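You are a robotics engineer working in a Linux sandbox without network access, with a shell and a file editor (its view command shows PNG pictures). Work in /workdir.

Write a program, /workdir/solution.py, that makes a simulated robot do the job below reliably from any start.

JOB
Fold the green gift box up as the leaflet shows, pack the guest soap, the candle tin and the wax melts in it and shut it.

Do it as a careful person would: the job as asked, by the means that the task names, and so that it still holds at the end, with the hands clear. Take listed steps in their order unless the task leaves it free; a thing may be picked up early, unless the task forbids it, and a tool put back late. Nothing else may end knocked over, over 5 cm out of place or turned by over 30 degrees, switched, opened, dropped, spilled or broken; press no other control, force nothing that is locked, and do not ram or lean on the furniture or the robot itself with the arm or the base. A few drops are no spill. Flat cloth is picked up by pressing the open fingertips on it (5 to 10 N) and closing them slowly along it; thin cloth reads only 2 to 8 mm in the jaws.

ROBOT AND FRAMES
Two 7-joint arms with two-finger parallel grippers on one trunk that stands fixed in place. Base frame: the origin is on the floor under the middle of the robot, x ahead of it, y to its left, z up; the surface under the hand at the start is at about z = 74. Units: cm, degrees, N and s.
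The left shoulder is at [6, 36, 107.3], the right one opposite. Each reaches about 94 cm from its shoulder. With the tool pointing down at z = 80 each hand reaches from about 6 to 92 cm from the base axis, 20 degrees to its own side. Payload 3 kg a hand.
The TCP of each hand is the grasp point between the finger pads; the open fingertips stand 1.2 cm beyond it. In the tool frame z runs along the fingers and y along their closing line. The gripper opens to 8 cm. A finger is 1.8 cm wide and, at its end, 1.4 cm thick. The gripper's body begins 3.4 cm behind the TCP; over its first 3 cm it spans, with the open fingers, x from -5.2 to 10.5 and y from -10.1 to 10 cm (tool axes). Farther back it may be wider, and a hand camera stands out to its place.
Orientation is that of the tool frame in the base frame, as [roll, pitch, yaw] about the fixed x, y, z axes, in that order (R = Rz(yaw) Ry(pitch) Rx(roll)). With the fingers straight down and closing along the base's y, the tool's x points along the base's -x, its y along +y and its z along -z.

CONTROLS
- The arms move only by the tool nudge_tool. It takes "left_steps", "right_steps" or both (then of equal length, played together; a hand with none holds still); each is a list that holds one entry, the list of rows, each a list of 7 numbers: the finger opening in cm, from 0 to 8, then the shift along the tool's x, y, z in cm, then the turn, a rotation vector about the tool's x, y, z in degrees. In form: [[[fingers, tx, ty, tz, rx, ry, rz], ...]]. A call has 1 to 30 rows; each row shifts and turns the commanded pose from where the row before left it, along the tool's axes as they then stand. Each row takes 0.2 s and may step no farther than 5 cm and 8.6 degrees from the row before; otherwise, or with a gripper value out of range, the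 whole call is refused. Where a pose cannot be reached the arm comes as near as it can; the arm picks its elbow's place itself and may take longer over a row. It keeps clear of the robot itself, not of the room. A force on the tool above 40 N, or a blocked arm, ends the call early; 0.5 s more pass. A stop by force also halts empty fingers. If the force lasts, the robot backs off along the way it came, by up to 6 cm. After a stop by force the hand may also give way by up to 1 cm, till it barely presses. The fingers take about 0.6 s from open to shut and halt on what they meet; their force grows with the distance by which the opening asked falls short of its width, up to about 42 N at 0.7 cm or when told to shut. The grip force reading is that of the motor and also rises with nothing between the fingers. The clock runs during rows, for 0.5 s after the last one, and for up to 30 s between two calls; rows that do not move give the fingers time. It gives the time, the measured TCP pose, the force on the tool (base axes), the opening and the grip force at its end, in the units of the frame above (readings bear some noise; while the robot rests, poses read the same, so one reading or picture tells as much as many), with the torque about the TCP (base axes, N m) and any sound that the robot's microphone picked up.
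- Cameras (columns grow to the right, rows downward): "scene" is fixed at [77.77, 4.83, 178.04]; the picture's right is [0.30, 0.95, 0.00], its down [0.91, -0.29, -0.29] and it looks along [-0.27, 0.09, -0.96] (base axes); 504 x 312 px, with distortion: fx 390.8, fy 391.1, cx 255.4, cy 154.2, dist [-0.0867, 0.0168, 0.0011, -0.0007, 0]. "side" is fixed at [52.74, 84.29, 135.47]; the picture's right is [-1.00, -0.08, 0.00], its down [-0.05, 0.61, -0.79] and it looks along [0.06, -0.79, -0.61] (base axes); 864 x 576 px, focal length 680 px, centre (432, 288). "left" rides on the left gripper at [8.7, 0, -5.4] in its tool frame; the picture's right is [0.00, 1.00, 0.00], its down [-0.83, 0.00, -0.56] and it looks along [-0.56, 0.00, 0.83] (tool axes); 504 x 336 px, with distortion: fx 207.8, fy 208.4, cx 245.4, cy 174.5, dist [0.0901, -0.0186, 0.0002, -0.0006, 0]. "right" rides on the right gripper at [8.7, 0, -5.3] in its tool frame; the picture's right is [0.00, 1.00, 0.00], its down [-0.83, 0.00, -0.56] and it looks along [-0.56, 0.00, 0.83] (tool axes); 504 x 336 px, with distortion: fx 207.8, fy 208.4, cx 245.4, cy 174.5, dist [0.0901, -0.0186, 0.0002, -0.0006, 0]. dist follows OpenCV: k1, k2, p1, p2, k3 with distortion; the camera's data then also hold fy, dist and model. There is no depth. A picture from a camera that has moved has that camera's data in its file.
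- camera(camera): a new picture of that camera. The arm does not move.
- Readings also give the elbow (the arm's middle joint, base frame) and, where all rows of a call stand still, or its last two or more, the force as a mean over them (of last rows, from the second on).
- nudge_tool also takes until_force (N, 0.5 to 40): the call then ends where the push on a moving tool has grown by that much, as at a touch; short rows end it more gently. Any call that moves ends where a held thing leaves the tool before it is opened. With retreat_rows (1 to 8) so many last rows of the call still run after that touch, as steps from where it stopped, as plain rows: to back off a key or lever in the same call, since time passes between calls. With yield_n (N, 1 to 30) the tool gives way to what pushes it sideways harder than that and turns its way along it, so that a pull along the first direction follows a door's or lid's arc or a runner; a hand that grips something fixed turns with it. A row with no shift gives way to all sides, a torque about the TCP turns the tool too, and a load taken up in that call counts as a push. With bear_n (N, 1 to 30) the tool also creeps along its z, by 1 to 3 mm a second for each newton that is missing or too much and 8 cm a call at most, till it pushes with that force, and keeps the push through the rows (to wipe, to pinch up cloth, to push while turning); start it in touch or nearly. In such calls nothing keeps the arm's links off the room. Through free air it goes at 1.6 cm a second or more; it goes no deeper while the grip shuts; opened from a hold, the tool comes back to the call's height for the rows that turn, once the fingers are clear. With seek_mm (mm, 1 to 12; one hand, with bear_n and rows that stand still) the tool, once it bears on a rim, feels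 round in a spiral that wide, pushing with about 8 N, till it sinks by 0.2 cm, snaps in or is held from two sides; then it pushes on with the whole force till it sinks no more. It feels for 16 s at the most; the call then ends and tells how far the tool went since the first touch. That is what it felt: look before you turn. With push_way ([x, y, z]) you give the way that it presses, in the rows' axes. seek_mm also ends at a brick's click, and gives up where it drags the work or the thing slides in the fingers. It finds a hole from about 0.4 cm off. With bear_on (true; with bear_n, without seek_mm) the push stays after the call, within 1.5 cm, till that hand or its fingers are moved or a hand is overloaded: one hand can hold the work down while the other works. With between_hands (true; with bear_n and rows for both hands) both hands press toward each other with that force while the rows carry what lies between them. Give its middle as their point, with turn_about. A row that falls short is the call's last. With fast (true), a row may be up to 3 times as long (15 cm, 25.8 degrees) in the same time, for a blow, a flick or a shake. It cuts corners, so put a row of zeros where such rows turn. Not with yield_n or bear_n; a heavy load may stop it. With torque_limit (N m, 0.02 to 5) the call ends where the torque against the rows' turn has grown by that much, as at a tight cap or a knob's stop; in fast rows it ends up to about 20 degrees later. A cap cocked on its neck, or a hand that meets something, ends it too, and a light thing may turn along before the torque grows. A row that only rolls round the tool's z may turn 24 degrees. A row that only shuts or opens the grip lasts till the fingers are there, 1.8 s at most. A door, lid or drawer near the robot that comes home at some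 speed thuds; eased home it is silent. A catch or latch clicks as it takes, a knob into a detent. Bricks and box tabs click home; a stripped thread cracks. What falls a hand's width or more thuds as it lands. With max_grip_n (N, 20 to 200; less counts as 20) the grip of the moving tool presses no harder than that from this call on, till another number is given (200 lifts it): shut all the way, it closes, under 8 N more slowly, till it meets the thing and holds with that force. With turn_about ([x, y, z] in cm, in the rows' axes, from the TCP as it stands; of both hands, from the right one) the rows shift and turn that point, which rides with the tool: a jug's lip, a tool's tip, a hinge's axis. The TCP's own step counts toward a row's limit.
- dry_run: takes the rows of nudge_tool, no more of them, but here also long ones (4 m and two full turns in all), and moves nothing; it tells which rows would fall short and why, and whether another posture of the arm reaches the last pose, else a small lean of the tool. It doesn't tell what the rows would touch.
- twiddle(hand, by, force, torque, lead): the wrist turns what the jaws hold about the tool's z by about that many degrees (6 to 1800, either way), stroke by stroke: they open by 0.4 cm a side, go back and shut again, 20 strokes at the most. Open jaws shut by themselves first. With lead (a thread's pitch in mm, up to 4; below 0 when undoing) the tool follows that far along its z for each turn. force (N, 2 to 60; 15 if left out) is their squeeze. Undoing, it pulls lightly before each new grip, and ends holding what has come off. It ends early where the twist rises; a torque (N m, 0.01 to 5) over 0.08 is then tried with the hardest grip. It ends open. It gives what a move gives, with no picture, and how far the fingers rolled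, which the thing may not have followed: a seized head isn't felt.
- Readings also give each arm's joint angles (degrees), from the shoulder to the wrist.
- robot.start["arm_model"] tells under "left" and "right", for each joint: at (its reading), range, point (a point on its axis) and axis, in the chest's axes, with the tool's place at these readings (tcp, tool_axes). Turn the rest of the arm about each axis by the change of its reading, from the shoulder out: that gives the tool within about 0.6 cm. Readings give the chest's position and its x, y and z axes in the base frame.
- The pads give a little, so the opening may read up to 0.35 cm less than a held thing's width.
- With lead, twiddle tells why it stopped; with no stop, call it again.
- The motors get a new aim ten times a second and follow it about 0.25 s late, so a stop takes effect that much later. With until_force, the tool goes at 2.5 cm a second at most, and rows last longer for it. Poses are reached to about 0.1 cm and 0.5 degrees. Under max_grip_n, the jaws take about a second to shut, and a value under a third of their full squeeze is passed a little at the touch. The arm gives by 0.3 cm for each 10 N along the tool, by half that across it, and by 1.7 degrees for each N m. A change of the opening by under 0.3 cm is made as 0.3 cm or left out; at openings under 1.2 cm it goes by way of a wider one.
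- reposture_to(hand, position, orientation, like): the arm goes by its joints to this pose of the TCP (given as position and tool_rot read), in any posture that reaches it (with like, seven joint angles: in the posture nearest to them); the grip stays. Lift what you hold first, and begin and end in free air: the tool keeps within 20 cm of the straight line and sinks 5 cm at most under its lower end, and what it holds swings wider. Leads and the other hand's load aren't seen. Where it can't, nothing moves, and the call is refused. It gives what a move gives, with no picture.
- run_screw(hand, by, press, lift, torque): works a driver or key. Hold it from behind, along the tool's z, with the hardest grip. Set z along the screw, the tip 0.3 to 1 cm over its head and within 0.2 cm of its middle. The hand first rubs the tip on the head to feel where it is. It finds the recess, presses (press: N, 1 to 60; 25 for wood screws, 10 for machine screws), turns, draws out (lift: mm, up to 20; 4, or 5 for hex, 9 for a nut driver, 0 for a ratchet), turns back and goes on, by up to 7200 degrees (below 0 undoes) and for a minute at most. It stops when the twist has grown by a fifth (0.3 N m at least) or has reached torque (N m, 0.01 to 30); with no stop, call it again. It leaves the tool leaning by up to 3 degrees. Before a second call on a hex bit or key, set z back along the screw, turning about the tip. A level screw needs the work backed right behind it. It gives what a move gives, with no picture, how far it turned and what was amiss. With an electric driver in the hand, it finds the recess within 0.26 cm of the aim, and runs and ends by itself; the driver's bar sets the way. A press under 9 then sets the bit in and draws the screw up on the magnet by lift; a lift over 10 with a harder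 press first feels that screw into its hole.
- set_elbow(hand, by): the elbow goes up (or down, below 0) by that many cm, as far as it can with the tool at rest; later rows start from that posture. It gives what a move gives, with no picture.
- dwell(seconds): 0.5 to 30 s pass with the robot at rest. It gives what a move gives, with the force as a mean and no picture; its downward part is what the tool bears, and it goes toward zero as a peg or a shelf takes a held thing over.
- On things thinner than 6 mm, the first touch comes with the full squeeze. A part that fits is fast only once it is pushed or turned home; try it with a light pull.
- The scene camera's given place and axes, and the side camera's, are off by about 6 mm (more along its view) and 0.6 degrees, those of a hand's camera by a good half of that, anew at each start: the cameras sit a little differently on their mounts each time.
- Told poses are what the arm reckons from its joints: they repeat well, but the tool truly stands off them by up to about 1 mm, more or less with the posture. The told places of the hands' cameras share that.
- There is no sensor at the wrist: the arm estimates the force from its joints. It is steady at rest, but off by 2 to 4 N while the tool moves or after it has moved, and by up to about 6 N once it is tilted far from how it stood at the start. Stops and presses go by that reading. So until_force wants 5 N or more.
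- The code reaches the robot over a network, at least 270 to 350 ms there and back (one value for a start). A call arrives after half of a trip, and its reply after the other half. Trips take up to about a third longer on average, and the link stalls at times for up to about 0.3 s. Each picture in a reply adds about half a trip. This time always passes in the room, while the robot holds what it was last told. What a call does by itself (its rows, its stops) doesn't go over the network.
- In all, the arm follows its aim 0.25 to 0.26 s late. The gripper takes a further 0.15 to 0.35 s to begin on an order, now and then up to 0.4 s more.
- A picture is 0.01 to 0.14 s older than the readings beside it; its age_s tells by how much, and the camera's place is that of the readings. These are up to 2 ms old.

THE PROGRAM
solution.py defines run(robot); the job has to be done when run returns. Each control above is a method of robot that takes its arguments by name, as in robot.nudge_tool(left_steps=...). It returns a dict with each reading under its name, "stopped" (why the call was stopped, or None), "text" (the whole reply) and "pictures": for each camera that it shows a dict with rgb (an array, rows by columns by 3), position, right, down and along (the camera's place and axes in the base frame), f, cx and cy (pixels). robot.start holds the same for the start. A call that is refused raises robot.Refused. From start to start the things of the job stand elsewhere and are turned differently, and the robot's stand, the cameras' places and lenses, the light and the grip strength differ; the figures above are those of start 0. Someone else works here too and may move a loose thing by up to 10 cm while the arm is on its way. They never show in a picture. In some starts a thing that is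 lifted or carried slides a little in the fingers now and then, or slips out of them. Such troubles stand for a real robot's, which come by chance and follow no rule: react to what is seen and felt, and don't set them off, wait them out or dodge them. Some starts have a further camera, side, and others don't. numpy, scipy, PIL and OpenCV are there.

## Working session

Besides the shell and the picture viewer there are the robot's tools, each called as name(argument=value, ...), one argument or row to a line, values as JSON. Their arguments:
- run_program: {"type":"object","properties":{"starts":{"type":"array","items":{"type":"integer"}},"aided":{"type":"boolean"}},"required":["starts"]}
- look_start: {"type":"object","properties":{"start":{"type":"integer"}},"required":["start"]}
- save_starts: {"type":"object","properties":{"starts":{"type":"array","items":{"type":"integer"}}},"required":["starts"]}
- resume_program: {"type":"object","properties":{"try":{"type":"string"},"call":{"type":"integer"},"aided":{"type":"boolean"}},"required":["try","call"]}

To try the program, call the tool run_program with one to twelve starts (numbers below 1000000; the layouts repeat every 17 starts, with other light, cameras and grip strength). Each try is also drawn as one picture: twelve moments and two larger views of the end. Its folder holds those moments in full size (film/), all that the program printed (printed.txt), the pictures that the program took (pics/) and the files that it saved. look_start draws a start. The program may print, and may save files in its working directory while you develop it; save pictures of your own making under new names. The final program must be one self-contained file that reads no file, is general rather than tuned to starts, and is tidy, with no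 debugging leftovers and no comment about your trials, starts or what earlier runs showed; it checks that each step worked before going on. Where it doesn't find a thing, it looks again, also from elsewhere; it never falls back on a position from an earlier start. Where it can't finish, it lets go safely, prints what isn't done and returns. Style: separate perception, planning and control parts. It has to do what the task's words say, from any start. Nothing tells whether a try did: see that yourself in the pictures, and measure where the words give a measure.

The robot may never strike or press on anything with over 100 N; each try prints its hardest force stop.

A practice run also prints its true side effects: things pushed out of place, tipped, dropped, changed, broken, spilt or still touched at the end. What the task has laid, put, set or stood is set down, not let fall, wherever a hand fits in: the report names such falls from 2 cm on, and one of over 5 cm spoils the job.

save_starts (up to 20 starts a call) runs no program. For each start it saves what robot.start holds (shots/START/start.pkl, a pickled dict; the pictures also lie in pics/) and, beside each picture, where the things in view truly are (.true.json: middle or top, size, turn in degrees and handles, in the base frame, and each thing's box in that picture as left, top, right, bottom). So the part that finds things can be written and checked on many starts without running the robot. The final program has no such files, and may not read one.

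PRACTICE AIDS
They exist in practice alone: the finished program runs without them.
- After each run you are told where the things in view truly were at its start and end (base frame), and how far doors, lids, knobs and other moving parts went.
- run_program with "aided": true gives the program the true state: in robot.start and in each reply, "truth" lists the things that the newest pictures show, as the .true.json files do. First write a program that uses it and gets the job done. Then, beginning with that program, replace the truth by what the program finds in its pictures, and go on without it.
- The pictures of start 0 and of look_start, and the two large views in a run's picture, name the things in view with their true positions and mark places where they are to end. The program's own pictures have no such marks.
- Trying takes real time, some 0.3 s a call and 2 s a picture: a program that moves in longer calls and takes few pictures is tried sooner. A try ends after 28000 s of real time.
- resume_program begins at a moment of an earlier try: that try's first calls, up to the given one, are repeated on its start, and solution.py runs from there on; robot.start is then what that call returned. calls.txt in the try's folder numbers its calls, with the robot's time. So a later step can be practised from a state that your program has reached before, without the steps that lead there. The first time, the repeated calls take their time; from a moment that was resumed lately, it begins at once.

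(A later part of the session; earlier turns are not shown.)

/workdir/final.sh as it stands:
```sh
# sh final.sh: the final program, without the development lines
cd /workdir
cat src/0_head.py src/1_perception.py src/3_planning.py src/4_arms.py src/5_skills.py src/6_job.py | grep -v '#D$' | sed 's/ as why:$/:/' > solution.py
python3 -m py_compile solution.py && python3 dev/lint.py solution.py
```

```bash
cd /workdir && sed -n 1,320p src/5_skills.py
```

```text
# ---------------------------------------------------------------------------------------------
# Control: folding
# ---------------------------------------------------------------------------------------------

class Flap:
    """A panel on the rim of the blank, with the hand that folds it by its outer finger."""

    def __init__(self, arms, box, name, hand, hinge, outward, camera, width, lean=0.0, gain=1.0, binding=20):
        self.arms, self.hand, self.width, self.lean, self.gain = arms, hand, width, lean, gain
        self.angle, self.standing = box[name], box[name] > 55
        self.binding = binding  # N cm that the crease resists with when it is folded right over
        self.hinge = box.point([*hinge, 0])
        self.outward, self.camera = box.way(outward), box.way(camera)
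        self.outer = np.sign(np.cross(DOWN, self.camera) @ self.outward)
        self.corner = HALF_FINGER if lean else 0.0
        self.straddle = width + 1.2

    def pad(self, grip):
        """The lower edge of the outer finger's pad, in the tool frame."""
        return np.array([self.corner, self.outer * grip / 2, TIP])

    def pose(self, out, up, roll=0.0, grip=OPEN, inward=0.0, down=0.0, hold=0.0):
        """The aim for the pad's edge, measured from the hinge, as it pushes inward and down and
        the inner finger holds the blank down."""
        R = turn(np.cross(self.outward, UP), roll) @ tool_axes(
            DOWN * cos(self.lean) - self.camera * sin(self.lean), self.camera)
        pad = self.pad(grip)
        inner = [self.corner, -self.outer * (grip / 2 + 1.15), TIP]
        finger_give = inward / 60 if grip < OPEN else 0.0
        at = self.hinge + self.outward * (out - finger_give) + UP * up
        loads = [(pad, self.outward * inward + UP * down), (inner, UP * hold)]
        return self.arms.loaded(self.hand, Pose(at - R @ pad, R, grip), loads)

    def thrust(self, angle):
        """The force that the hand bears along the panel."""
        angle *= self.gain
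        return self.arms.force(self.hand) @ (self.outward * cos(angle) + UP * sin(angle))

    def scooped(self, angle, thrust):
        """The pad wedged against the panel's cut edge, carrying it up by friction."""
        angle *= self.gain
        slant = angle - math.degrees(math.asin(min(1.9 * angle, 25) / self.width / thrust))
        up = 0.18 + self.width * sin(angle) - CARD / 2 * cos(angle)
        roll = math.degrees(math.asin((up - 0.33) / 9.15))
        out = self.width * cos(angle) + CARD / 2 * sin(angle)
        return self.pose(out, up, roll, OPEN, thrust * cos(slant), thrust * sin(slant), 5)

    def bent(self, angle, pushing=True, clear=0.0):
        """The pad pushing the panel, once it stands off the table, to an angle."""
        moment = np.interp(angle, [20, 60, 138, 143], [24, 18, 18, self.binding]) if pushing else 0.0
        if angle <= 90:
            out = self.width * cos(angle) + CARD / 2 * sin(angle) + clear
            up = CARD / 2 + self.width * sin(angle) - CARD / 2 * cos(angle) - 0.9
            roll = np.interp(angle, [25, 70], [-3, 0])
            return self.pose(out, up, roll, self.straddle, moment / self.width / sin(angle), 2 * pushing)
        reach = self.width - 0.9
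        out = reach * cos(angle) + CARD / 2 * sin(angle)
        up = CARD / 2 + reach * sin(angle) - CARD / 2 * cos(angle)
        return self.pose(out, up, 0, self.straddle, moment / reach * sin(angle), -moment / reach * cos(angle))

    def start(self):
        """The angle at which the pad takes the panel up for bending."""
        return min(self.angle, 85) if self.standing else 18

    def beside(self):
        """How far out from the hinge the pad comes down clear of the panel."""
        return self.width * cos(self.start()) + 2.5 if self.standing else self.width + 1


def facing_flaps(arms, box, panel, hinge, width, binding, middle):
    """Two panels across the blank from each other, for hands that work back to back."""
    return [Flap(arms, box, name, hand, (side * hinge, middle + 2.3 * side), side * U, side * V, width, 24, 1, binding)
            for name, (hand, side) in zip(both(panel), HANDS.items())]


def wings(arms, box, middle=WING_MIDDLE):
    return facing_flaps(arms, box, 'wing', WING_HINGE, WING, 20, middle)


def sides(arms, box):
    return facing_flaps(arms, box, 'side', SIDE_HINGE, WALL, 55, -2)


def back_to_back(arms, box, v, z, twists=None):
    """Bring the hands over the blank, their jaws across it and their wrists leaning apart."""
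    arms.move({hand: [arms.aim[hand]._replace(R=box.R @ crosswise(hand, 24))] for hand in HANDS})
    arms.stand({hand: [box.pose((8 * side, v + 7 * side, z), crosswise(hand, 24), OPEN)]
                for hand, side in HANDS.items()}, twists)


def over_wings(arms, box):
    back_to_back(arms, box, WING_MIDDLE, 15)
    return wings(arms, box)


def over_sides(arms, box):
    back_to_back(arms, box, -2, 15, {'left': 60, 'right': 5})
    return sides(arms, box)


def lid_flap(arms, box, u=0):
    return Flap(arms, box, 'flap', 'left', (u, FLAP_HINGE), V, -U, FLAP)


def ends(arms, box):
    return [lid_flap(arms, box), Flap(arms, box, 'inner wall', 'right', (0, -14.1), -V, -U, 5.0, gain=1.2)]


def scoop(arms, flaps, thrust):
    """Break the creases of two opposite panels that lie flat, by squeezing their cut edges."""

    def together(way, **options):
        arms.move({flap.hand: way(flap) for flap in flaps}, **options)

    arms.reach({f.hand: [f.pose(f.width + 0.85, up, -4) for up in (9, 3)] for f in flaps})
    together(lambda f: [f.pose(f.width + 0.85, 0.8, -4)], step=1)
    together(lambda f: [f.pose(f.width + 0.85, -0.1, -4, down=3)], step=0.3)
    for flap in flaps:
        flap.hinge[2] += np.clip(arms.where(flap.hand, flap.pad(OPEN))[2] - 0.05 - flap.hinge[2], -0.2, 0.3)
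    log('table', [f.hinge[2] for f in flaps])  #D
    together(lambda f: [f.pose(f.width + 0.85, 0.03, -4, down=4), f.pose(f.width, 0.03, -4, down=4),
                        f.pose(f.width, 0.03, -4, inward=8, down=4)], step=0.3)
    together(lambda f: [f.pose(f.width, 0.03, -1.7, OPEN, 8, 3, 3), f.pose(f.width, 0.03, -1.7, OPEN, thrust, 2, 6)],
             step=0.3, swing=1)
    asked = thrust + np.clip(thrust - np.mean([f.thrust(0) for f in flaps]), -4, 8)
    together(lambda f: [f.pose(f.width, 0.03, -1.7, OPEN, asked, 2, 6)])
    log('squeezed %.1f' % asked)  #D
    for angle in range(6, 43, 6):
        together(lambda f: [f.scooped(angle - 3, asked), f.scooped(angle, asked)])
        felt = [f.thrust(angle) for f in flaps]
        log('scoop %d %.1f %.1f %.1f' % (angle, asked, *felt))  #D
        if min(felt) < 10 and angle <= 30:
            raise Setback('a finger slid off the edge of its panel')
        asked = np.clip(asked + 0.5 * (thrust - np.mean(felt) - angle / 30), thrust - 8, thrust + 9)
    together(lambda f: [f.pose(f.width + 0.85, f.width * sin(42 * f.gain), 12), f.pose(f.width + 0.85, 8)], step=0.8)
    log('scooped')  #D


def come_over(arms, flaps):
    arms.reach({f.hand: [f.pose(f.beside(), up, 0, f.straddle) for up in (9, 6 if f.standing else 3)] for f in flaps})


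def straddle(arms, flaps):
    """Put each hand's outer finger against the cut edge of its panel, scooped or standing."""
    arms.move({f.hand: [f.bent(f.start(), False, clear=2.3 if f.standing else 1), f.bent(f.start(), False)]
               for f in flaps}, step=0.7)


def bend(arms, flap, angle):
    """Fold a straddled panel over to an angle, and come back with it."""
    arms.move({flap.hand: [flap.bent(a) for a in [*np.arange(flap.start(), angle - 2, 5), angle]]}, step=1)
    log('bent')  #D
    if angle > 140:
        wanted = flap.bent(angle, pushing=False)
        short = np.clip(arms.pose(flap.hand).p[2] - wanted.p[2], 0, 0.4)
        arms.move({flap.hand: [shifted(arms.aim[flap.hand], 1.3 * short * DOWN)] * 2}, step=0.2)
        log('short %.2f' % short)  #D
    arms.move({flap.hand: [flap.bent(a, False) for a in [*np.arange(angle, 92, -8), 90]]}, step=1)
    flap.standing = True


def bend_pair(arms, flaps, angle, enough):
    """Fold two opposite panels in turn; the idle hand keeps the blank from sliding."""
    straddle(arms, flaps)
    for flap, idle in zip(flaps, flaps[::-1]):
        if flap.angle < enough:
            if idle.standing:
                arms.move({idle.hand: [idle.pose(CARD / 2, idle.width - 3.6, 0, idle.straddle)]}, step=0.7)
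            bend(arms, flap, angle)
    arms.move({f.hand: [f.pose(3, f.width - 1.5, 0, f.straddle)] for f in flaps}, step=1)
    log('released')  #D


def fold_sides(arms, box, angle, enough):
    flaps = over_sides(arms, box)
    come_over(arms, flaps)
    bend_pair(arms, flaps, angle, enough)
    arms.move({f.hand: [f.pose(3, 10, 0, f.straddle)] for f in flaps}, step=1)


def hold_down(arms, box, hand, v, force):
    """Pin the blank to the table with the open fingers."""
    arms.reach({hand: [box.pose((0, v, z), lengthwise(), OPEN) for z in (10, 2.3)]})
    if not arms.touch(hand, 3):
        raise Setback('the %s hand did not meet the blank' % hand)
    arms.bear(hand, force, keep=True)


def fold_ear(arms, box, hand, side):
    """Swing an ear round into the box and squeeze it against its side wall."""
    end, wide = HANDS[hand], 6.5

    def pad(inward, beyond, grip=wide, z=3.5):
        at = (side * (SIDE_HINGE - inward + grip / 2), end * (EAR_HINGE + beyond), z + 0.34)
        return box.pose(at, crosswise(hand, 22), grip, (-HALF_FINGER, 0, TIP))

    def swung(angle, reach=4.4):
        lag = np.interp(angle, [60, 110], [1.3, 0])
        return pad(reach * sin(angle) - CARD / 2 * cos(angle) - lag, reach * cos(angle) + CARD / 2 * sin(angle))

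    arms.reach({hand: [pad(-4.6, 4.2, 1.5, z) for z in (7.3, 6.2)]})
    arms.move({hand: [pad(-4.6, 4.2, 1.5)] * 2 + [swung(a) for a in range(10, 121, 10)] + [pad(3.3, -4)]}, step=1)
    arms.move({hand: [pad(1.05, -4, 1.2)] * 4}, step=0.4)
    log('ear squeezed')  #D
    arms.move({hand: [pad(3.6, -4)] * 3 + [swung(a) for a in (120, 100, 80, 65)]}, step=1)
    arms.lift(6, hand)


def fold_ears(arms, box, hand, ear, enough):
    """Turn a pair of ears in with one hand while the other, its elbow out of the way, pins the blank."""
    ready = {hand: [box.pose((0, 18 * HANDS[hand], 16), crosswise(hand, 10), OPEN)]}
    if box.locked:
        arms.stand(ready)
        hold_front(arms, box)
    else:
        other, v = ('right', -13.5) if hand == 'left' else ('left', 12.5)
        arms.stand({**ready, other: [box.pose((0, v, 16), lengthwise(), OPEN)]}, {other: 15})
        hold_down(arms, box, other, v, 15)
    for name in ('near', 'far'):
        if box[name + ' ' + ear] < enough:
            fold_ear(arms, box, hand, SIDES[name])


def raise_front(arms, box):
    """With the floor pinned, crease the front wall in two strokes that spare the inner wall's crease: a wide one
    lifts the front panels by their scooped end, and one from nearer the hinge pushes them upright."""

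    def outer_pad(v, z, lean=14):
        return box.pose((0, v, z), lengthwise(lean), 6.0, (0, -3, TIP))

    wide = [(-20, 0.6), (-18.3, 0.6), (-17.5, 2.7), (-16.1, 4.9), (-14, 6.7), (-11.7, 7.8), (-14.5, 6.7), (-19, 6)]
    near = [(-END_HINGE - 7.5 * cos(angle), CARD / 2 + 7.5 * sin(angle), 30) for angle in range(28, 93, 8)]
    hold_down(arms, box, 'left', 9, 20)
    arms.reach({'right': [outer_pad(-20, 9), outer_pad(-20, 2.5)]})
    arms.move({'right': [outer_pad(*place) for place in (*wide, (-18.5, 3.6, 30), *near)]}, step=0.5)
    log('front up')  #D
    arms.move({'right': [outer_pad(-15, 7.5, 22), outer_pad(-18, 12)]}, step=1)


def press_back_ears(arms, box):
    """Pin the box by the tops of its back ears, which also draws both sides upright."""

    def tips(z, grip):
        return box.pose((0, 8.6, z), crosswise('left', 12), grip)

    arms.stand({'left': [box.pose((0, 14, 18), crosswise('left'), OPEN)]})
    arms.reach({'left': [tips(11, OPEN), tips(6.8, OPEN)]})
    arms.move({'left': [tips(5.5, OPEN), tips(5.2, 7.5), tips(4.9, 7.0)]}, step=0.3)
    for grip in (7.0, 6.2, 5.4):
        arms.bear('left', 15, grip, keep=True)
        log('ears pressed')  #D


def front_jaws(box, z, grip, v=-8.3):
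    """The right hand's jaws astride the finished front wall."""
    return box.pose((0, v, z), lengthwise(), grip)


def roll_front(arms, box):
    """Push the front wall up and roll the inner wall over the ears and down behind it. The finger
    first presses close to the wall's top, so that both creases of the roll-over take their share,
    and rises as it closes, so that the tabs do not dig into the floor."""

    def pad(side, v, z, lean, grip):
        return box.pose((0, v, z), lengthwise(lean), grip, (0, side * grip / 2, TIP))

    inner, outer = partial(pad, 1), partial(pad, -1)
    if box['inner wall'] < 40:
        arms.reach({'right': [inner(-17, 12, 20, 5.3), inner(-17.5, 6.8, 20, 5.3)]})
        arms.move({'right': [inner(-9.5, 6.8, 20, 5.3), inner(-7.2, 6.6, 20, 5.3)]}, step=0.6)
        log('over')  #D
        arms.move({'right': [inner(-6.9, z, 20, 5.3) for z in (5.3, 4.4, 4.4)]}, step=0.25)
    else:
        arms.reach({'right': [outer(-14, 10, 20, OPEN), outer(-14, 3.7, 20, OPEN)]})
        arms.move({'right': [outer(-9.2, 3.7, 20, OPEN)] + [outer(-9.3, 3.7, 20, 3.0)] * 4}, step=0.5)
    log('(pressed')  #D
    for place in ((-6.6, 4.1, 10, 3.4), (-6.2, 3.9, 0, 2.8), (-5.4, 3, 0, 3.5), (-5.4, 1.1, 0, 3.5),
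                  (-6.4, 1.3, 0, 2.4), (-7.2, 1.6, 0, 1.6)):
        arms.move({'right': [inner(*place)] * 2}, step=0.4)
        log(str(place))  #D


def click_tabs(arms, box):
    """Shut the jaws on the front wall, which brings its tabs over their slots; then bear on it with
    the palm while the jaws slacken and only guide it."""
    level = box.local(arms.where('right'))[1]
    arms.move({'right': [front_jaws(box, 1.6, 1.6, level)] + [front_jaws(box, 1.8, 0.0, level)] * 4}, step=0.4)
    log('centred')  #D
    if not 2 * CARD < arms.width('right') < 2.3:
        raise Setback('the inner wall has not gone down behind the front wall')
    arms.grip('right', 1.25)
    arms.move({'right': [front_jaws(box, 0.7, 1.25, level)]}, step=0.12, until_force=8)
    log('palm')  #D
    for force in (18, 24, 30, 30):
        for push, grip in [(5, 1.25), (5, 0.0)] + [(force, 0.0), (force, 1.25)] * 2:
            if arms.clicks < TABS:
                arms.bear('right', push, grip)
                log('tabs %d %.1f' % (push, grip))  #D
    for grip in (1.25, 1.6):
        arms.bear('right', 30, grip)
        log('seated')  #D
    arms.grip('right', OPEN)


def lock_front(arms, box):
    """Stand the front wall up, roll it over the ears and click its two tabs home."""
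    if box['front wall'] < 80:
        arms.clicks = 0
    press_back_ears(arms, box)
    roll_front(arms, box)
    arms.lift(8, 'left')
    click_tabs(arms, box)


def before_lid(box, v, z, edge):
    """The upper (-1) or lower (1) edge of the right fingertips, which come from the box's front."""
    return box.pose((0, v, z), crosswise('right', 38), OPEN, (edge * HALF_FINGER, 0, TIP))
```

```bash
cd /workdir && sed -n 321,620p src/5_skills.py
```

```text
def hold_front(arms, box):
    """Pin the box with the ends of the right fingers, which lean out of the lid's way, on the front wall's edge."""
    arms.stand({'right': [before_lid(box, -14, 15, 1)]})
    arms.reach({'right': [before_lid(box, -8.5, 8, 0)]})
    arms.move({'right': [before_lid(box, -8.5, 6.5, 0)]}, step=0.7)
    if not arms.touch('right', 1.8):
        raise Setback('the right hand did not meet the front wall')
    arms.bear('right', 20, keep=True)
    log('front held')  #D


def on_flap(box, reach, rise, fold, grip, aside=0.0):
    """The left fingertips astride the flap, some way from its hinge, given the lid's rise and the flap's fold."""

    def way(angle):
        return np.array([0, cos(angle), sin(angle)])

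    at = END_HINGE * V + CARD / 2 * UP + (WALL + LID) * way(rise) + reach * way(rise + fold)
    return box.pose(at + 2 * U, lengthwise(rise + fold - 90), grip, (0, aside, TIP))


def pinch_flap(arms, box, reach):
    """Take the flap in the left jaws, first tipping it up between them if the lid lies on the table;
    returns the lid's rise and the flap's fold."""
    angles = (box['back wall'], box['flap']) if box['back wall'] > 6 else (0, 76)
    if angles[0]:
        arms.reach({'left': [on_flap(box, out, *angles, OPEN) for out in (9, reach)]}, step=1)
        log('at flap')  #D
        shutting = [on_flap(box, reach, *angles, grip) for grip in (5, 2)]
    else:
        flap = lid_flap(arms, box, 2)
        come_over(arms, [flap])
        straddle(arms, [flap])
        arms.move({'left': [flap.bent(angle) for angle in np.linspace(flap.start(), 78, 13)]}, step=1)
        log('flap tipped')  #D
        shutting = [on_flap(box, reach, *angles, grip, (grip - CARD) / 2) for grip in (5.3, 4.3, 3.3, 2.3, 1.3)]
    arms.move({'left': [pose for pose in shutting for _ in range(2)]}, step=1)
    log('flap between')  #D
    arms.move({'left': [on_flap(box, reach, *angles, 0.0)] * 4})
    log('flap pinched')  #D
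    return angles


def lead_lid(arms, box, reach, *stages):
    """With the box pinned, lead the lid by its flap through stages of rise and fold; then let go."""
    hold_front(arms, box)
    for start, end in zip((pinch_flap(arms, box, reach), *stages), stages):
        arms.move({'left': [on_flap(box, reach, *angles, 0.0) for angles in np.linspace(start, end, 15)]}, step=1.5)
        log('led %s %.2f' % (end, arms.width('left')))  #D
        if arms.width('left') < CARD / 2:
            raise Setback('the flap is not in the jaws')
    arms.move({'left': [on_flap(box, out, *stages[-1], 5.0) for out in (reach, reach, reach, 9)]})
    log('lid let go')  #D


def raise_back(arms, box):
    """Stand the back wall up by the lid. It springs back part of the way."""
    lead_lid(arms, box, 0.6, (50, 35), (92, -4), (30, 22))


def fold_wings(arms, box, angle, enough):
    """Fold the lid's wings in against the table. The right hand leads the springy lid down and up again."""
    far, near = wings(arms, box, 25.3)
    radius = box.local(near.hinge)[1] - END_HINGE

    def arc(out, up):
        low = near.pose(out, up, 0, near.straddle)
        return [shifted(low, radius * box.way((0, cos(rise) - 1, sin(rise)))) for rise in range(0, 56, 5)]

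    *down, top = arc(near.beside(), 0.5)
    back_to_back(arms, box, 24, 25)
    arms.reach({'right': [shifted(top, 6 * UP), top]})
    arms.move({'right': down[::-1]}, step=1)
    log('lid down')  #D
    come_over(arms, [far])
    log('over wing')  #D
    bend_pair(arms, [far, near], angle, enough)
    arms.move({'left': [far.pose(3, up, 0, far.straddle) for up in (6, 23)]}, step=2)
    log('left off')  #D
    arms.move({'right': arc(3, WING - 1.5)}, step=1)
    log('lid up')  #D


def fold_flap(arms, box):
    """Fold the flap in past square."""
    lead_lid(arms, box, 2.4, (22, 120), (28, 60))


def behind_lid(box, v, z):
    return box.pose((0, v, z), crosswise('left', 32), OPEN, (-HALF_FINGER, 0, TIP))


def pushing_lid(box, rise):
    """The left fingertips behind the lid while it rises with the back wall."""
    reach = np.interp(rise, [30, 90], [20, 17.5])
    return behind_lid(box, END_HINGE + reach * cos(rise), CARD / 2 + reach * sin(rise))


def on_lid(angle, reach, off=0.0):
    """A point on the outside of the lid, which stands at an angle to the upright back wall."""
    off += CARD / 2
    return np.array([0, END_HINGE - reach * sin(angle) + off * cos(angle),
                     CARD / 2 + WALL + reach * cos(angle) + off * sin(angle)])


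def cradle(box, angle, twist=90):
    """One left fingertip on the lid; as the lid comes down, the other backs up the back wall."""
    span, at = 7.1, on_lid(angle, 6.5 + 2.5 * cos(twist))
    lean = min(32, math.degrees(math.acos((END_HINGE + CARD / 2 - at[1]) / span)))
    at += (on_lid(angle, 0, FINGER * sin(twist)) - on_lid(angle, 0)) * max(0, sin(90 - angle - lean))
    return box.pose(at - U * span / 2 * cos(twist), crosswise('left', lean) @ turn(UP, -twist), span,
                    (-HALF_FINGER * cos(twist), -span / 2, TIP))


def press_home(arms, box):
    """Press the lid's front edge down; tells whether it went as low as the walls."""
    arms.move({'right': [before_lid(box, -6.5, 5.15, 1)] * 2}, step=0.2, until_force=20)
    home = arms.where('right', (HALF_FINGER, 0, TIP))[2] < TABLE + WALL + 0.9
    log('pressed', home)  #D
    arms.lift(3, 'right')
    return home


def press_again(arms, box):
    """Press home a lid that already has its wings and its flap in the box."""
    arms.stand({'right': [before_lid(box, -10, 14, 1)]})
    arms.reach({'right': [before_lid(box, -6, 11, 1)]})
    return press_home(arms, box)


def shut_lid(arms, box):
    """Swing the lid over with the left hand; the right holds the box, then tucks the flap in."""
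    front = partial(before_lid, box)

    def both_fingers(angle, reach):
        return box.pose(on_lid(angle, reach), crosswise('left', 32), 7.1, (-HALF_FINGER, 0, TIP))

    arms.stand({'left': [behind_lid(box, 37, 27)]})
    arms.reach({'left': [behind_lid(box, 37, 9), behind_lid(box, 28, 7)]})
    hold_front(arms, box)
    arms.move({'left': [pushing_lid(box, rise) for rise in range(30, 91, 5)]}, step=1.5)
    arms.move({'left': [both_fingers(angle, np.interp(angle, [20, 42], [12, 9])) for angle in range(6, 43, 4)]}, step=1)
    log('lid 42')  #D
    arms.move({'left': [cradle(box, 42, twist) for twist in range(6, 91, 6)]}, step=1)
    log('pivoted')  #D
    arms.reach({'right': [front(-9.6, 7.2, 1), front(-14.5, 8.8, -1), front(-14.5, 10.2, -1)]}, step=0.7)
    log('hold off')  #D
    arms.move({'left': [cradle(box, angle) for angle in range(45, 73, 3)]}, step=0.4)
    log('lid 72')  #D
    for v, z in ((-11.5, 10.2), (-10.2, 9.4), (-9.3, 7.9), (-8.2, 7.4), (-7.2, 6.9)):
        arms.move({'right': [front(v, z, -1)]}, step=0.4)
        log('tuck')  #D
    arms.move({'left': [cradle(box, 79)], 'right': [front(-7.45, 6.8, -1)]}, step=0.15)
    log('lid 79')  #D
    arms.move({'right': [front(-12, 7.5, -1)]}, step=1)
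    log('off')  #D
    arms.move({'left': [cradle(box, 85)]}, step=0.2, until_force=18)
    log('lid 85')  #D
    arms.move({'right': [front(-12, 10, 1), front(-6.5, 10, 1), front(-6.5, 8.3, 1)]}, step=1.5)
    arms.move({'right': [front(-6.5, 5.6, 1)]}, step=0.25, until_force=12)
    log('lid 90')  #D
    arms.move({'left': [shifted(arms.aim['left'], box.way(way)) for way in (0.6 * V + UP, 2 * V + 8 * UP)]}, step=1)
    return press_home(arms, box)


# ---------------------------------------------------------------------------------------------
# Control: carrying
# ---------------------------------------------------------------------------------------------

def cross_over(arms, pose):
    """Take the right hand up, and over everything on the table, to above a pose."""
    for start in (arms.aim['right'], pose):
        rise = TABLE + OVER_ALL + TIP - start.p[2]
        if start is pose or rise > 3:
            arms.swing('right', shifted(start, rise * UP))


def drag(arms, box, goal):
    """Slide the blank along the table with the left fingertips, which slip on it, most of all as they turn."""
    aside = Frame(goal.origin[0], min(goal.origin[1], box.origin[1]) - 28, 0)
    cross_over(arms, aside.pose((0, 0, 0), lengthwise(), OPEN))
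    v = 9 if box.angles else 6
    hold_down(arms, box, 'left', v, 12)
    start, shift, twist = arms.aim['left'], 1.1 * (goal.point(v * V) - box.point(v * V)), wrapped(goal.yaw - box.yaw)
    twist = np.clip(1.8 * twist + np.clip(twist, -4, 4), -45, 45)
    way = [Pose(start.p + part * shift, turn(UP, part * twist) @ start.R, OPEN) for part in (0.02, 0.06, 1)]
    arms.move({'left': way}, step=0.8, swing=2, bear_n=12)
    log('dragged')  #D


def shift_box(arms, box, goal):
    """Slide the box along the table by its finished front wall."""
    arms.reach({'right': [front_jaws(box, 12, 3.5), front_jaws(box, 6.5, 3.5)]})
    arms.move({'right': [front_jaws(box, 1.3, 3.5)] + [front_jaws(box, 1.3, 0.0)] * 4}, step=1)
    arms.reach({'right': [front_jaws(goal, 1.3, 0.0)]}, step=0.6, swing=1.5)
    arms.grip('right', 4)
    log('shifted')  #D


def hover(arms, grasp, z):
    """Bring the open right hand over an item, from above everything else if it has far to go."""
    aim, goal = arms.aim['right'], grasp.pose(z, grasp.opening)
    if np.linalg.norm((goal.p - aim.p)[:2]) > 5 or abs(wrist_angle('right', goal.R) - wrist_angle('right', aim.R)) > 20:
        cross_over(arms, goal)
    arms.reach({'right': [goal]}, step=3)


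def holds(arms, name):
    return arms.laden() and abs(arms.width('right') - ITEMS[name].width) < 0.6


def pick(arms, grasp, floor):
    """Come down round an item and grip it gently."""
    z = floor + GRASP_HEIGHT
    if arms.move({'right': [grasp.pose(z, grasp.opening)]}, step=0.5, until_force=8):
        raise Setback('the fingers came down on something')
    arms.move({'right': [grasp.pose(z)] * 7}, max_grip_n=20)
    log('gripped')  #D
    if not holds(arms, grasp.name):
        raise Setback('the %s is not squarely in the jaws' % grasp.name)


def carry(arms, name, route):
    arms.move({'right': route[:1]}, step=1)
    arms.reach({'right': route[1:]}, step=2, swing=6)
    log('carried')  #D
    if not holds(arms, name):
        raise Setback('the %s slipped out of the jaws' % name)


def put(arms, grasp, floor):
    """Lower the held item until it stands, and let it go. A touch that comes early has to be felt twice."""
    z = floor + GRASP_HEIGHT
    for _ in range(2):
        if arms.where('right')[2] > TABLE + z + 0.3:
            arms.move({'right': [grasp.pose(z - 0.4)]}, step=0.3, until_force=6)
            log('down')  #D
    if arms.where('right')[2] > TABLE + z + 1.2:
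        raise Setback('the %s came down on something' % grasp.name)
    opening = ITEMS[grasp.name].width + 0.9
    arms.grip('right', opening)
    arms.move({'right': [grasp.pose(OVER_WALLS + 1, opening)]}, step=1.5)


# ---------------------------------------------------------------------------------------------
# Control: standing back
# ---------------------------------------------------------------------------------------------

def let_go(arms):
    """Set down whatever item is held, let go of the card and draw the fingers straight back,
    last those that pin the box. An arm that has strayed, up in free air, takes up its posture again."""
    if arms.laden():
        with suppress(Setback):
            arms.touch('right', max(0.3, arms.where('right')[2] - TABLE - 0.5))
        with suppress(Setback):
            arms.grip('right', min(OPEN, arms.width('right') + 1))
    else:
        for hand in HANDS:
            with suppress(Setback):
                if 0.15 < arms.width(hand) < 4.2:
                    arms.grip(hand, OPEN)
    for hand in sorted(HANDS, key=lambda hand: arms.force(hand)[2]):
        with suppress(Setback):
            if arms.where(hand)[2] < TABLE + 24:
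                arms.move({hand: [shifted(arms.aim[hand], -5 * arms.aim[hand].R[:, 2])]}, step=1.5)
    for hand in HANDS:
        with suppress(Setback):
            if arms.where(hand)[2] > TABLE + 14:
                arms.keep_posture(hand, arms.aim[hand], within=45)


def stand_back(arms, frame, views):
    """Draw the hands up and apart along a frame's v, and then to their places for looking. Before the right
    hand comes in from its side of the table, the left one makes room."""

    def up_and_out(hand):
        aim, side = arms.aim[hand], HANDS[hand]
        _, out, up = frame.local(views[hand].p) - frame.local(aim.p)
        return [shifted(aim, frame.way((0, side * np.clip(side * by, 0, 9), max(0, up)))) for by in (0, out)]

    if frame.local(arms.where('right'))[1] < -22:
        arms.stand({'left': [*up_and_out('left'), views['left']]})
        cross_over(arms, views['right'])
    arms.roam({hand: up_and_out(hand) for hand in HANDS}, max_grip_n=200)
    arms.swing('right', views['right'])
    arms.stand({hand: [view] for hand, view in views.items()})
```

```bash
cd /workdir && cat src/6_job.py
```

```text
# ---------------------------------------------------------------------------------------------
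# The job: looking
# ---------------------------------------------------------------------------------------------

def looking(tilt):
    """Fingers tilted toward the robot, so that the camera looks more nearly straight down."""
    return tool_axes([-sin(tilt), 0, -cos(tilt)], -U)


class Eyes:
    """Brings the cameras to where they see well and keeps the scene up to date."""

    def __init__(self, arms, scene):
        self.arms, self.scene = arms, scene
        self.mounts, self.calibrated = {hand: np.zeros(6) for hand in HANDS}, False

    def take(self, *cameras):
        return [Picture(camera, self.arms.picture(camera), self.mounts.get(camera, np.zeros(6))) for camera in cameras]

    def survey(self, first_pictures):
        """Find the blank, the table's edge and the leaflet's stand."""
        scene, cameras = self.scene, ('scene', *HANDS)
        pictures = [Picture(camera, first_pictures[camera]) for camera in cameras]
        for view in [None, (45, 20), (60, 34), (40, 34)]:
            if view:
                self.arms.stand({hand: [Frame(view[0], side * view[1], 0).pose((0, 0, 36), lengthwise(), OPEN)]
                                 for hand, side in HANDS.items()})
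                pictures = self.take(*cameras)
            box = fit_box(find_box(Box(60, 5, 0), pictures, 28, range(-180, 180, 6), 2), pictures, (2, 1, 0.6))
            if np.mean(agreement(box, pictures, 1)) > 0.3:
                scene.box = box
                scene.table_edge = scene.table_edge or find_table_edge(pictures, box)
                scene.leaflet = scene.leaflet or find_leaflet(pictures, box)
                if scene.table_edge and scene.leaflet:
                    return
        raise Unfinished('the box, the leaflet or the edge of the table cannot be seen')

    def calibrate(self):
        """Measure how the hands' cameras sit, from two views of the flat blank by each."""
        pictures = self.look()
        frame = self.facing(self.scene.box)
        self.arms.move({hand: [frame.pose((2 * side, 11 + 19 * side, 20), crosswise(hand), OPEN)]
                        for hand, side in HANDS.items()})
        pictures, mounts = pictures + self.take(*HANDS), dict(self.mounts)
        box = fit_box(self.scene.box, pictures, (2, 1, 0.5, 0.3), mounts)
        log('calibrated %.2f' % np.mean(agreement(box, pictures)), mounts)  #D
        if np.mean(agreement(box, pictures)) < 0.8:
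            raise Setback('the two views of the blank disagree')
        self.mounts, self.calibrated, self.scene.box = mounts, True, box

    @staticmethod
    def facing(box):
        """The box's frame, as far as the hands can turn with it."""
        return Frame(*box.origin[:2], np.clip(wrapped(box.yaw), -30, 30))

    def look(self, expected=None):
        """Stand back and see how the box and the items round it lie, given how the box should be."""
        scene = self.scene
        guesses = [expected, scene.box] if expected else [scene.box]
        hinges = [hinge for hinge in PANELS if hinge in guesses[0].angles
                  and (hinge == 'back wall' or guesses[0][hinge] != scene.box[hinge])]
        u, z, axes = (5, 23, looking(20)) if guesses[0].angles else (-2, 20, looking(10))
        left = (u, 22, 29) if guesses[0]['lid'] > 60 else (u, 37, 27) if guesses[0]['back wall'] > 10 else (u, 22, z)
        for shift in [(0, 0), (4, 2), (-4, -2)]:
            frame = self.facing(guesses[0]).offset(*shift)
            stand_back(self.arms, frame, {'left': frame.pose(left, axes, OPEN),
                                          'right': frame.pose((u, -12, z), axes, OPEN)})
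            pictures = self.take(*HANDS)
            box = follow_box(guesses, pictures, hinges)
            seen(box, pictures)  #D
            if np.mean(agreement(box, pictures, 0.4 if self.calibrated else 1)) > 0.65:
                scene.move_box(box)
                self.note_items(pictures[1], [name for name in ITEMS if box['lid'] < 20 or not scene.inside(name)])
                return pictures
            found = find_box(box, pictures + self.take('scene'), 24, range(-60, 61, 6), 2)
            guesses = [guess.at(*found.origin[:2], found.yaw) for guess in guesses]
            hinges = [hinge for hinge in PANELS if shows(hinge, guesses[0].angles.get(hinge, 0))]
        raise Unfinished('the box cannot be made out')

    def note_items(self, picture, names):
        """Take note of where a picture shows these items; forget one that it should show and doesn't."""
        items = self.scene.items
        sightings = find_items(picture, self.scene.table_edge, self.scene.box, items)
        for name in names:
            if name in sightings:
                items[name] = sightings[name]
            elif name in items and in_view(picture, name, items[name]):
                del items[name]
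        seen_items(self.scene, sightings)  #D

    def glance(self, *names):
        """Look with the right hand, from where it is, at these items and at those outside the box."""
        self.note_items(*self.take('right'), [name for name in ITEMS if name in names or not self.scene.inside(name)])

    def search_items(self):
        """Look over the right hand's side of the table until every item has been seen."""
        scene, near = self.scene, self.scene.table_edge + 17
        for x, y, tilt in [(near, -22, 10), (66, -26, 0), (near, -36, 10), (58, -12, 0)]:
            if len(scene.items) < len(ITEMS):
                cross_over(self.arms, Frame(x, y, 0).pose((0, 0, 0), looking(tilt), OPEN))
                self.glance()


# ---------------------------------------------------------------------------------------------
# The job: its steps
# ---------------------------------------------------------------------------------------------

# rests: the angles that the hinges spring back to; leeway: how far from the work place the box may lie
Fold = namedtuple('Fold', 'what rests slack action leeway', defaults=[4.5])


def pair(panel, angle):
    return dict.fromkeys(both(panel), angle)


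BEFORE_LOCKING = [
    Fold('break the creases of the wings', pair('wing', 18), 1,
         lambda arms, box, again: scoop(arms, over_wings(arms, box), 24 + 2 * again)),
    Fold('break the creases of the sides', pair('side', 18), 1,
         lambda arms, box, again: scoop(arms, over_sides(arms, box), 24 + 2 * again)),
    Fold('stand the sides up', pair('side', 78), 10,
         lambda arms, box, again: fold_sides(arms, box, 148 + 2 * again, 68)),
    Fold('turn the back ears in', pair('back ear', 88), 16,
         lambda arms, box, again: fold_ears(arms, box, 'left', 'back ear', 72)),
    Fold('turn the front ears in', pair('front ear', 88), 16,
         lambda arms, box, again: fold_ears(arms, box, 'right', 'front ear', 72)),
    Fold('break the creases of the flap and the inner wall', {'flap': 19, 'inner wall': 9}, 1,
         lambda arms, box, again: scoop(arms, ends(arms, box), 24 + 2 * again)),
    Fold('crease the front wall', {'front wall': 39}, 19,
         lambda arms, box, again: raise_front(arms, box))]

AFTER_LOCKING = [
    Fold('turn the back ears out of the way of the back wall', pair('back ear', 88), 3.5,
         lambda arms, box, again: fold_ears(arms, box, 'left', 'back ear', 88)),
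    Fold('raise the back wall', {'back wall': 28}, 12,
         lambda arms, box, again: raise_back(arms, box)),
    Fold('fold the wings in', pair('wing', 90), 6,
         lambda arms, box, again: fold_wings(arms, box, 164 + 2 * again, 84), 2.5),
    Fold('fold the flap in', {'flap': 60}, 1,
         lambda arms, box, again: fold_flap(arms, box))]


class Job:
    """Does the steps in turn, and repeats each until the cameras show that it has worked."""

    def __init__(self, robot):
        self.robot, self.arms, self.scene = robot, Arms(robot), Scene()
        self.eyes = Eyes(self.arms, self.scene)
        self.shoulder = self.arms.linkage['right'].points[0]
        self.lid_felt_home = False

    def do(self):
        self.prepare()
        self.fold()
        self.pack()
        self.shut()

    def not_done(self):
        scene = self.scene
        steps = [('fold the box', scene.box and scene.box.locked and scene.box['flap'] >= 60),
                 *(('pack the ' + name, scene.packed(name)) for name in ITEMS),
                 ('shut the box', self.is_shut())]
        return [step for step, done in steps if not done]

    def attempt(self, action):
        """Tells whether an action ran to its end; if it didn't, the hands have let go."""
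        try:
            action()
            return True
        except (Setback, self.robot.Refused) as setback:
            print('Setback: %s' % setback)
            log('SETBACK ' + str(setback)[:100])  #D
            let_go(self.arms)
            return False

    def repeat(self, what, done, action, expected=lambda: None, tries=3, passable=None):
        """Act and look, until the step is done; expected gives the box as the action should leave it."""
        for again in range(tries):
            if done():
                return
            stage(self, what, again)  #D
            self.attempt(lambda: action(again))
            if not self.attempt(lambda: self.eyes.look(expected())):
                self.eyes.look(expected())
        if not (passable or done)():
            raise Unfinished('could not ' + what)

    def prepare(self):
        eyes = self.eyes
        eyes.survey(self.robot.start['pictures'])
        self.repeat('measure how the cameras sit', lambda: eyes.calibrated, lambda _: eyes.calibrate())

    def bring_within_reach(self):
        """Slide the blank to where both hands can work on it."""
        scene, place = self.scene, work_place(self.scene)

        def slide(_):
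            self.clear(lambda: lane(scene.box, place))
            (shift_box if scene.box.locked else drag)(self.arms, scene.box, place)

        self.repeat('bring the blank within reach', lambda: lies_at(scene.box, place), slide,
                    lambda: scene.box.at(*place.origin[:2], place.yaw), tries=5, passable=lambda: workable(scene, 4.5))

    def make(self, fold):
        """Make a fold. A hinge that the cameras cannot judge counts as folded once the hands have felt it."""
        scene, rests = self.scene, fold.rests
        shown = {hinge: angle for hinge, angle in rests.items() if shows(hinge, angle)}

        def action(again):
            if not (scene.box.angles and workable(scene, fold.leeway)):
                self.bring_within_reach()
            self.clear(lambda: lane(scene.box, scene.box))
            fold.action(self.arms, scene.box, again)
            scene.box = scene.box.folded({hinge: angle for hinge, angle in rests.items() if hinge not in shown})

        self.repeat(fold.what, lambda: all(scene.box[hinge] >= rests[hinge] - fold.slack for hinge in rests), action,
                    lambda: scene.box.folded(shown) if shown else None)

    def fold(self):
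        arms, scene = self.arms, self.scene
        for fold in BEFORE_LOCKING:
            self.make(fold)
        self.repeat('lock the front wall', lambda: scene.box.locked, lambda _: lock_front(arms, scene.box),
                    lambda: scene.box.with_tabs_in() if arms.clicks >= TABS else
                    scene.box.folded({'front wall': 88, 'inner wall': 88, **pair('side', 88)}), tries=5)
        for fold in AFTER_LOCKING:
            self.make(fold)

    def pack(self):
        self.repeat('pack the box', lambda: all(map(self.scene.packed, ITEMS)), lambda _: self.pack_next(), tries=12)

    def shut(self):
        scene = self.scene

        def action(_):
            self.lid_felt_home = False
            self.lid_felt_home = (press_again if self.lid_within(20) else shut_lid)(self.arms, scene.box)

        self.repeat('shut the lid', self.is_shut, action,
                    lambda: scene.box.folded({'back wall': 88, 'lid': 92, 'flap': 88}), tries=4)

    def lid_within(self, angle):
        return self.scene.box['back wall'] + self.scene.box['lid'] > 180 - angle

    def is_shut(self):
        """The last few degrees are felt, for they hardly change the box's outline."""
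        return self.lid_felt_home and self.lid_within(12)

    def clear(self, ground):
        """Move aside the items that lie on some ground, which is given as a function."""
        scene = self.scene

        def park_all(_):
            self.eyes.search_items()
            for name in sorted(in_the_way(scene, ground()), key=self.room, reverse=True):
                if name in scene.items:
                    self.park(name, ground())

        self.repeat('find the items and clear them out of the way',
                    lambda: len(scene.items) == len(ITEMS) and not in_the_way(scene, ground()), park_all, tries=5)

    def room(self, name):
        return plan_grasp(self.scene, name, self.shoulder)[1]

    def park(self, name, keep_clear):
        self.move_item(name, lambda grasp: plan_parking(self.scene, grasp, keep_clear))

    def pack_next(self):
        """Put the next item in the box, or first move it or its neighbour to where it can be taken."""
        scene = self.scene
        self.eyes.search_items()
        name = min((name for name in ITEMS if not scene.packed(name)), key=lambda name: name not in scene.items)
        if name not in scene.items:
            raise Setback('the %s is nowhere to be seen' % name)
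        frame, keep_clear = scene.items[name], [Block(scene.box, 12, 16, 9)]
        beside = [other for other, at in scene.items.items()
                  if other != name and at.distance(frame) < 10 and not scene.inside(other)]
        if lean_to_reach(frame, self.shoulder):
            self.park(name, keep_clear)
        elif beside and self.room(name) < 0.4:
            self.park(max(beside + [name], key=self.room), keep_clear)
        else:
            self.move_item(name, lambda grasp: plan_packing(scene, grasp))

    def move_item(self, name, plan_target):
        arms, scene = self.arms, self.scene
        grasp = self.close_in(name)
        target = plan_target(grasp)
        if target is None:
            raise Setback('there is no room for the %s' % name)
        route = plan_route(scene, grasp, target)
        floor, new_floor = (scene.box.floor_under(hold.spot) for hold in (grasp, target))
        pick(arms, grasp, floor)
        del scene.items[name]
        try:
            carry(arms, name, route)
            put(arms, target, new_floor)
        except Setback:
            if holds(arms, name):
                aim = arms.aim['right']
                carry(arms, name, [shifted(aim, (route[-1].p[2] - aim.p[2]) * UP), *route[::-1]])
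                put(arms, grasp, floor)
            raise
        scene.items[name] = target.spot

    def close_in(self, name):
        """Come down over an item, looking at it on the way; returns the grasp for it."""
        scene = self.scene
        grasp, _ = plan_grasp(scene, name, self.shoulder)
        for last, z in zip((0, 16, 8, 8, 8), (16, 8, 8, 8, 8)):
            hover(self.arms, grasp, z)
            self.eyes.glance(name)
            if name not in scene.items:
                raise Setback('the %s is no longer there' % name)
            before, (grasp, _) = grasp, plan_grasp(scene, name, self.shoulder, grasp.spot.yaw)
            if z == last and grasp.spot.distance(before.spot) < 1 and abs(grasp.spot.yaw - before.spot.yaw) < 16:
                hover(self.arms, grasp, z)
                return grasp
        raise Setback('the %s does not keep still' % name)


def run(robot):
    job = Job(robot)
    try:
        job.do()
        print('The box is folded, packed and shut.')
    except (Unfinished, Setback, robot.Refused) as trouble:
        print('Stopped: %s. Not done: %s.' % (trouble, ', '.join(job.not_done())))
        log('STOPPED %s' % trouble)  #D
        let_go(job.arms)
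```

```bash
cd /workdir && sh final.sh && cp solution.py rework_solution.py && rm -rf src_bak5 && cp -r src src_bak5 && grep -n "log(\|#D\|truth\|open(" solution.py; wc -l solution.py; md5sum solution.py
```

```text
undefined: []
unused: ['run']
long lines: [] lines 1880
242:        r, g, b = cv2.split(np.log(rgb + 8))
1880 solution.py
243d36c7a37385e884f1af0585983f2e  solution.py
```

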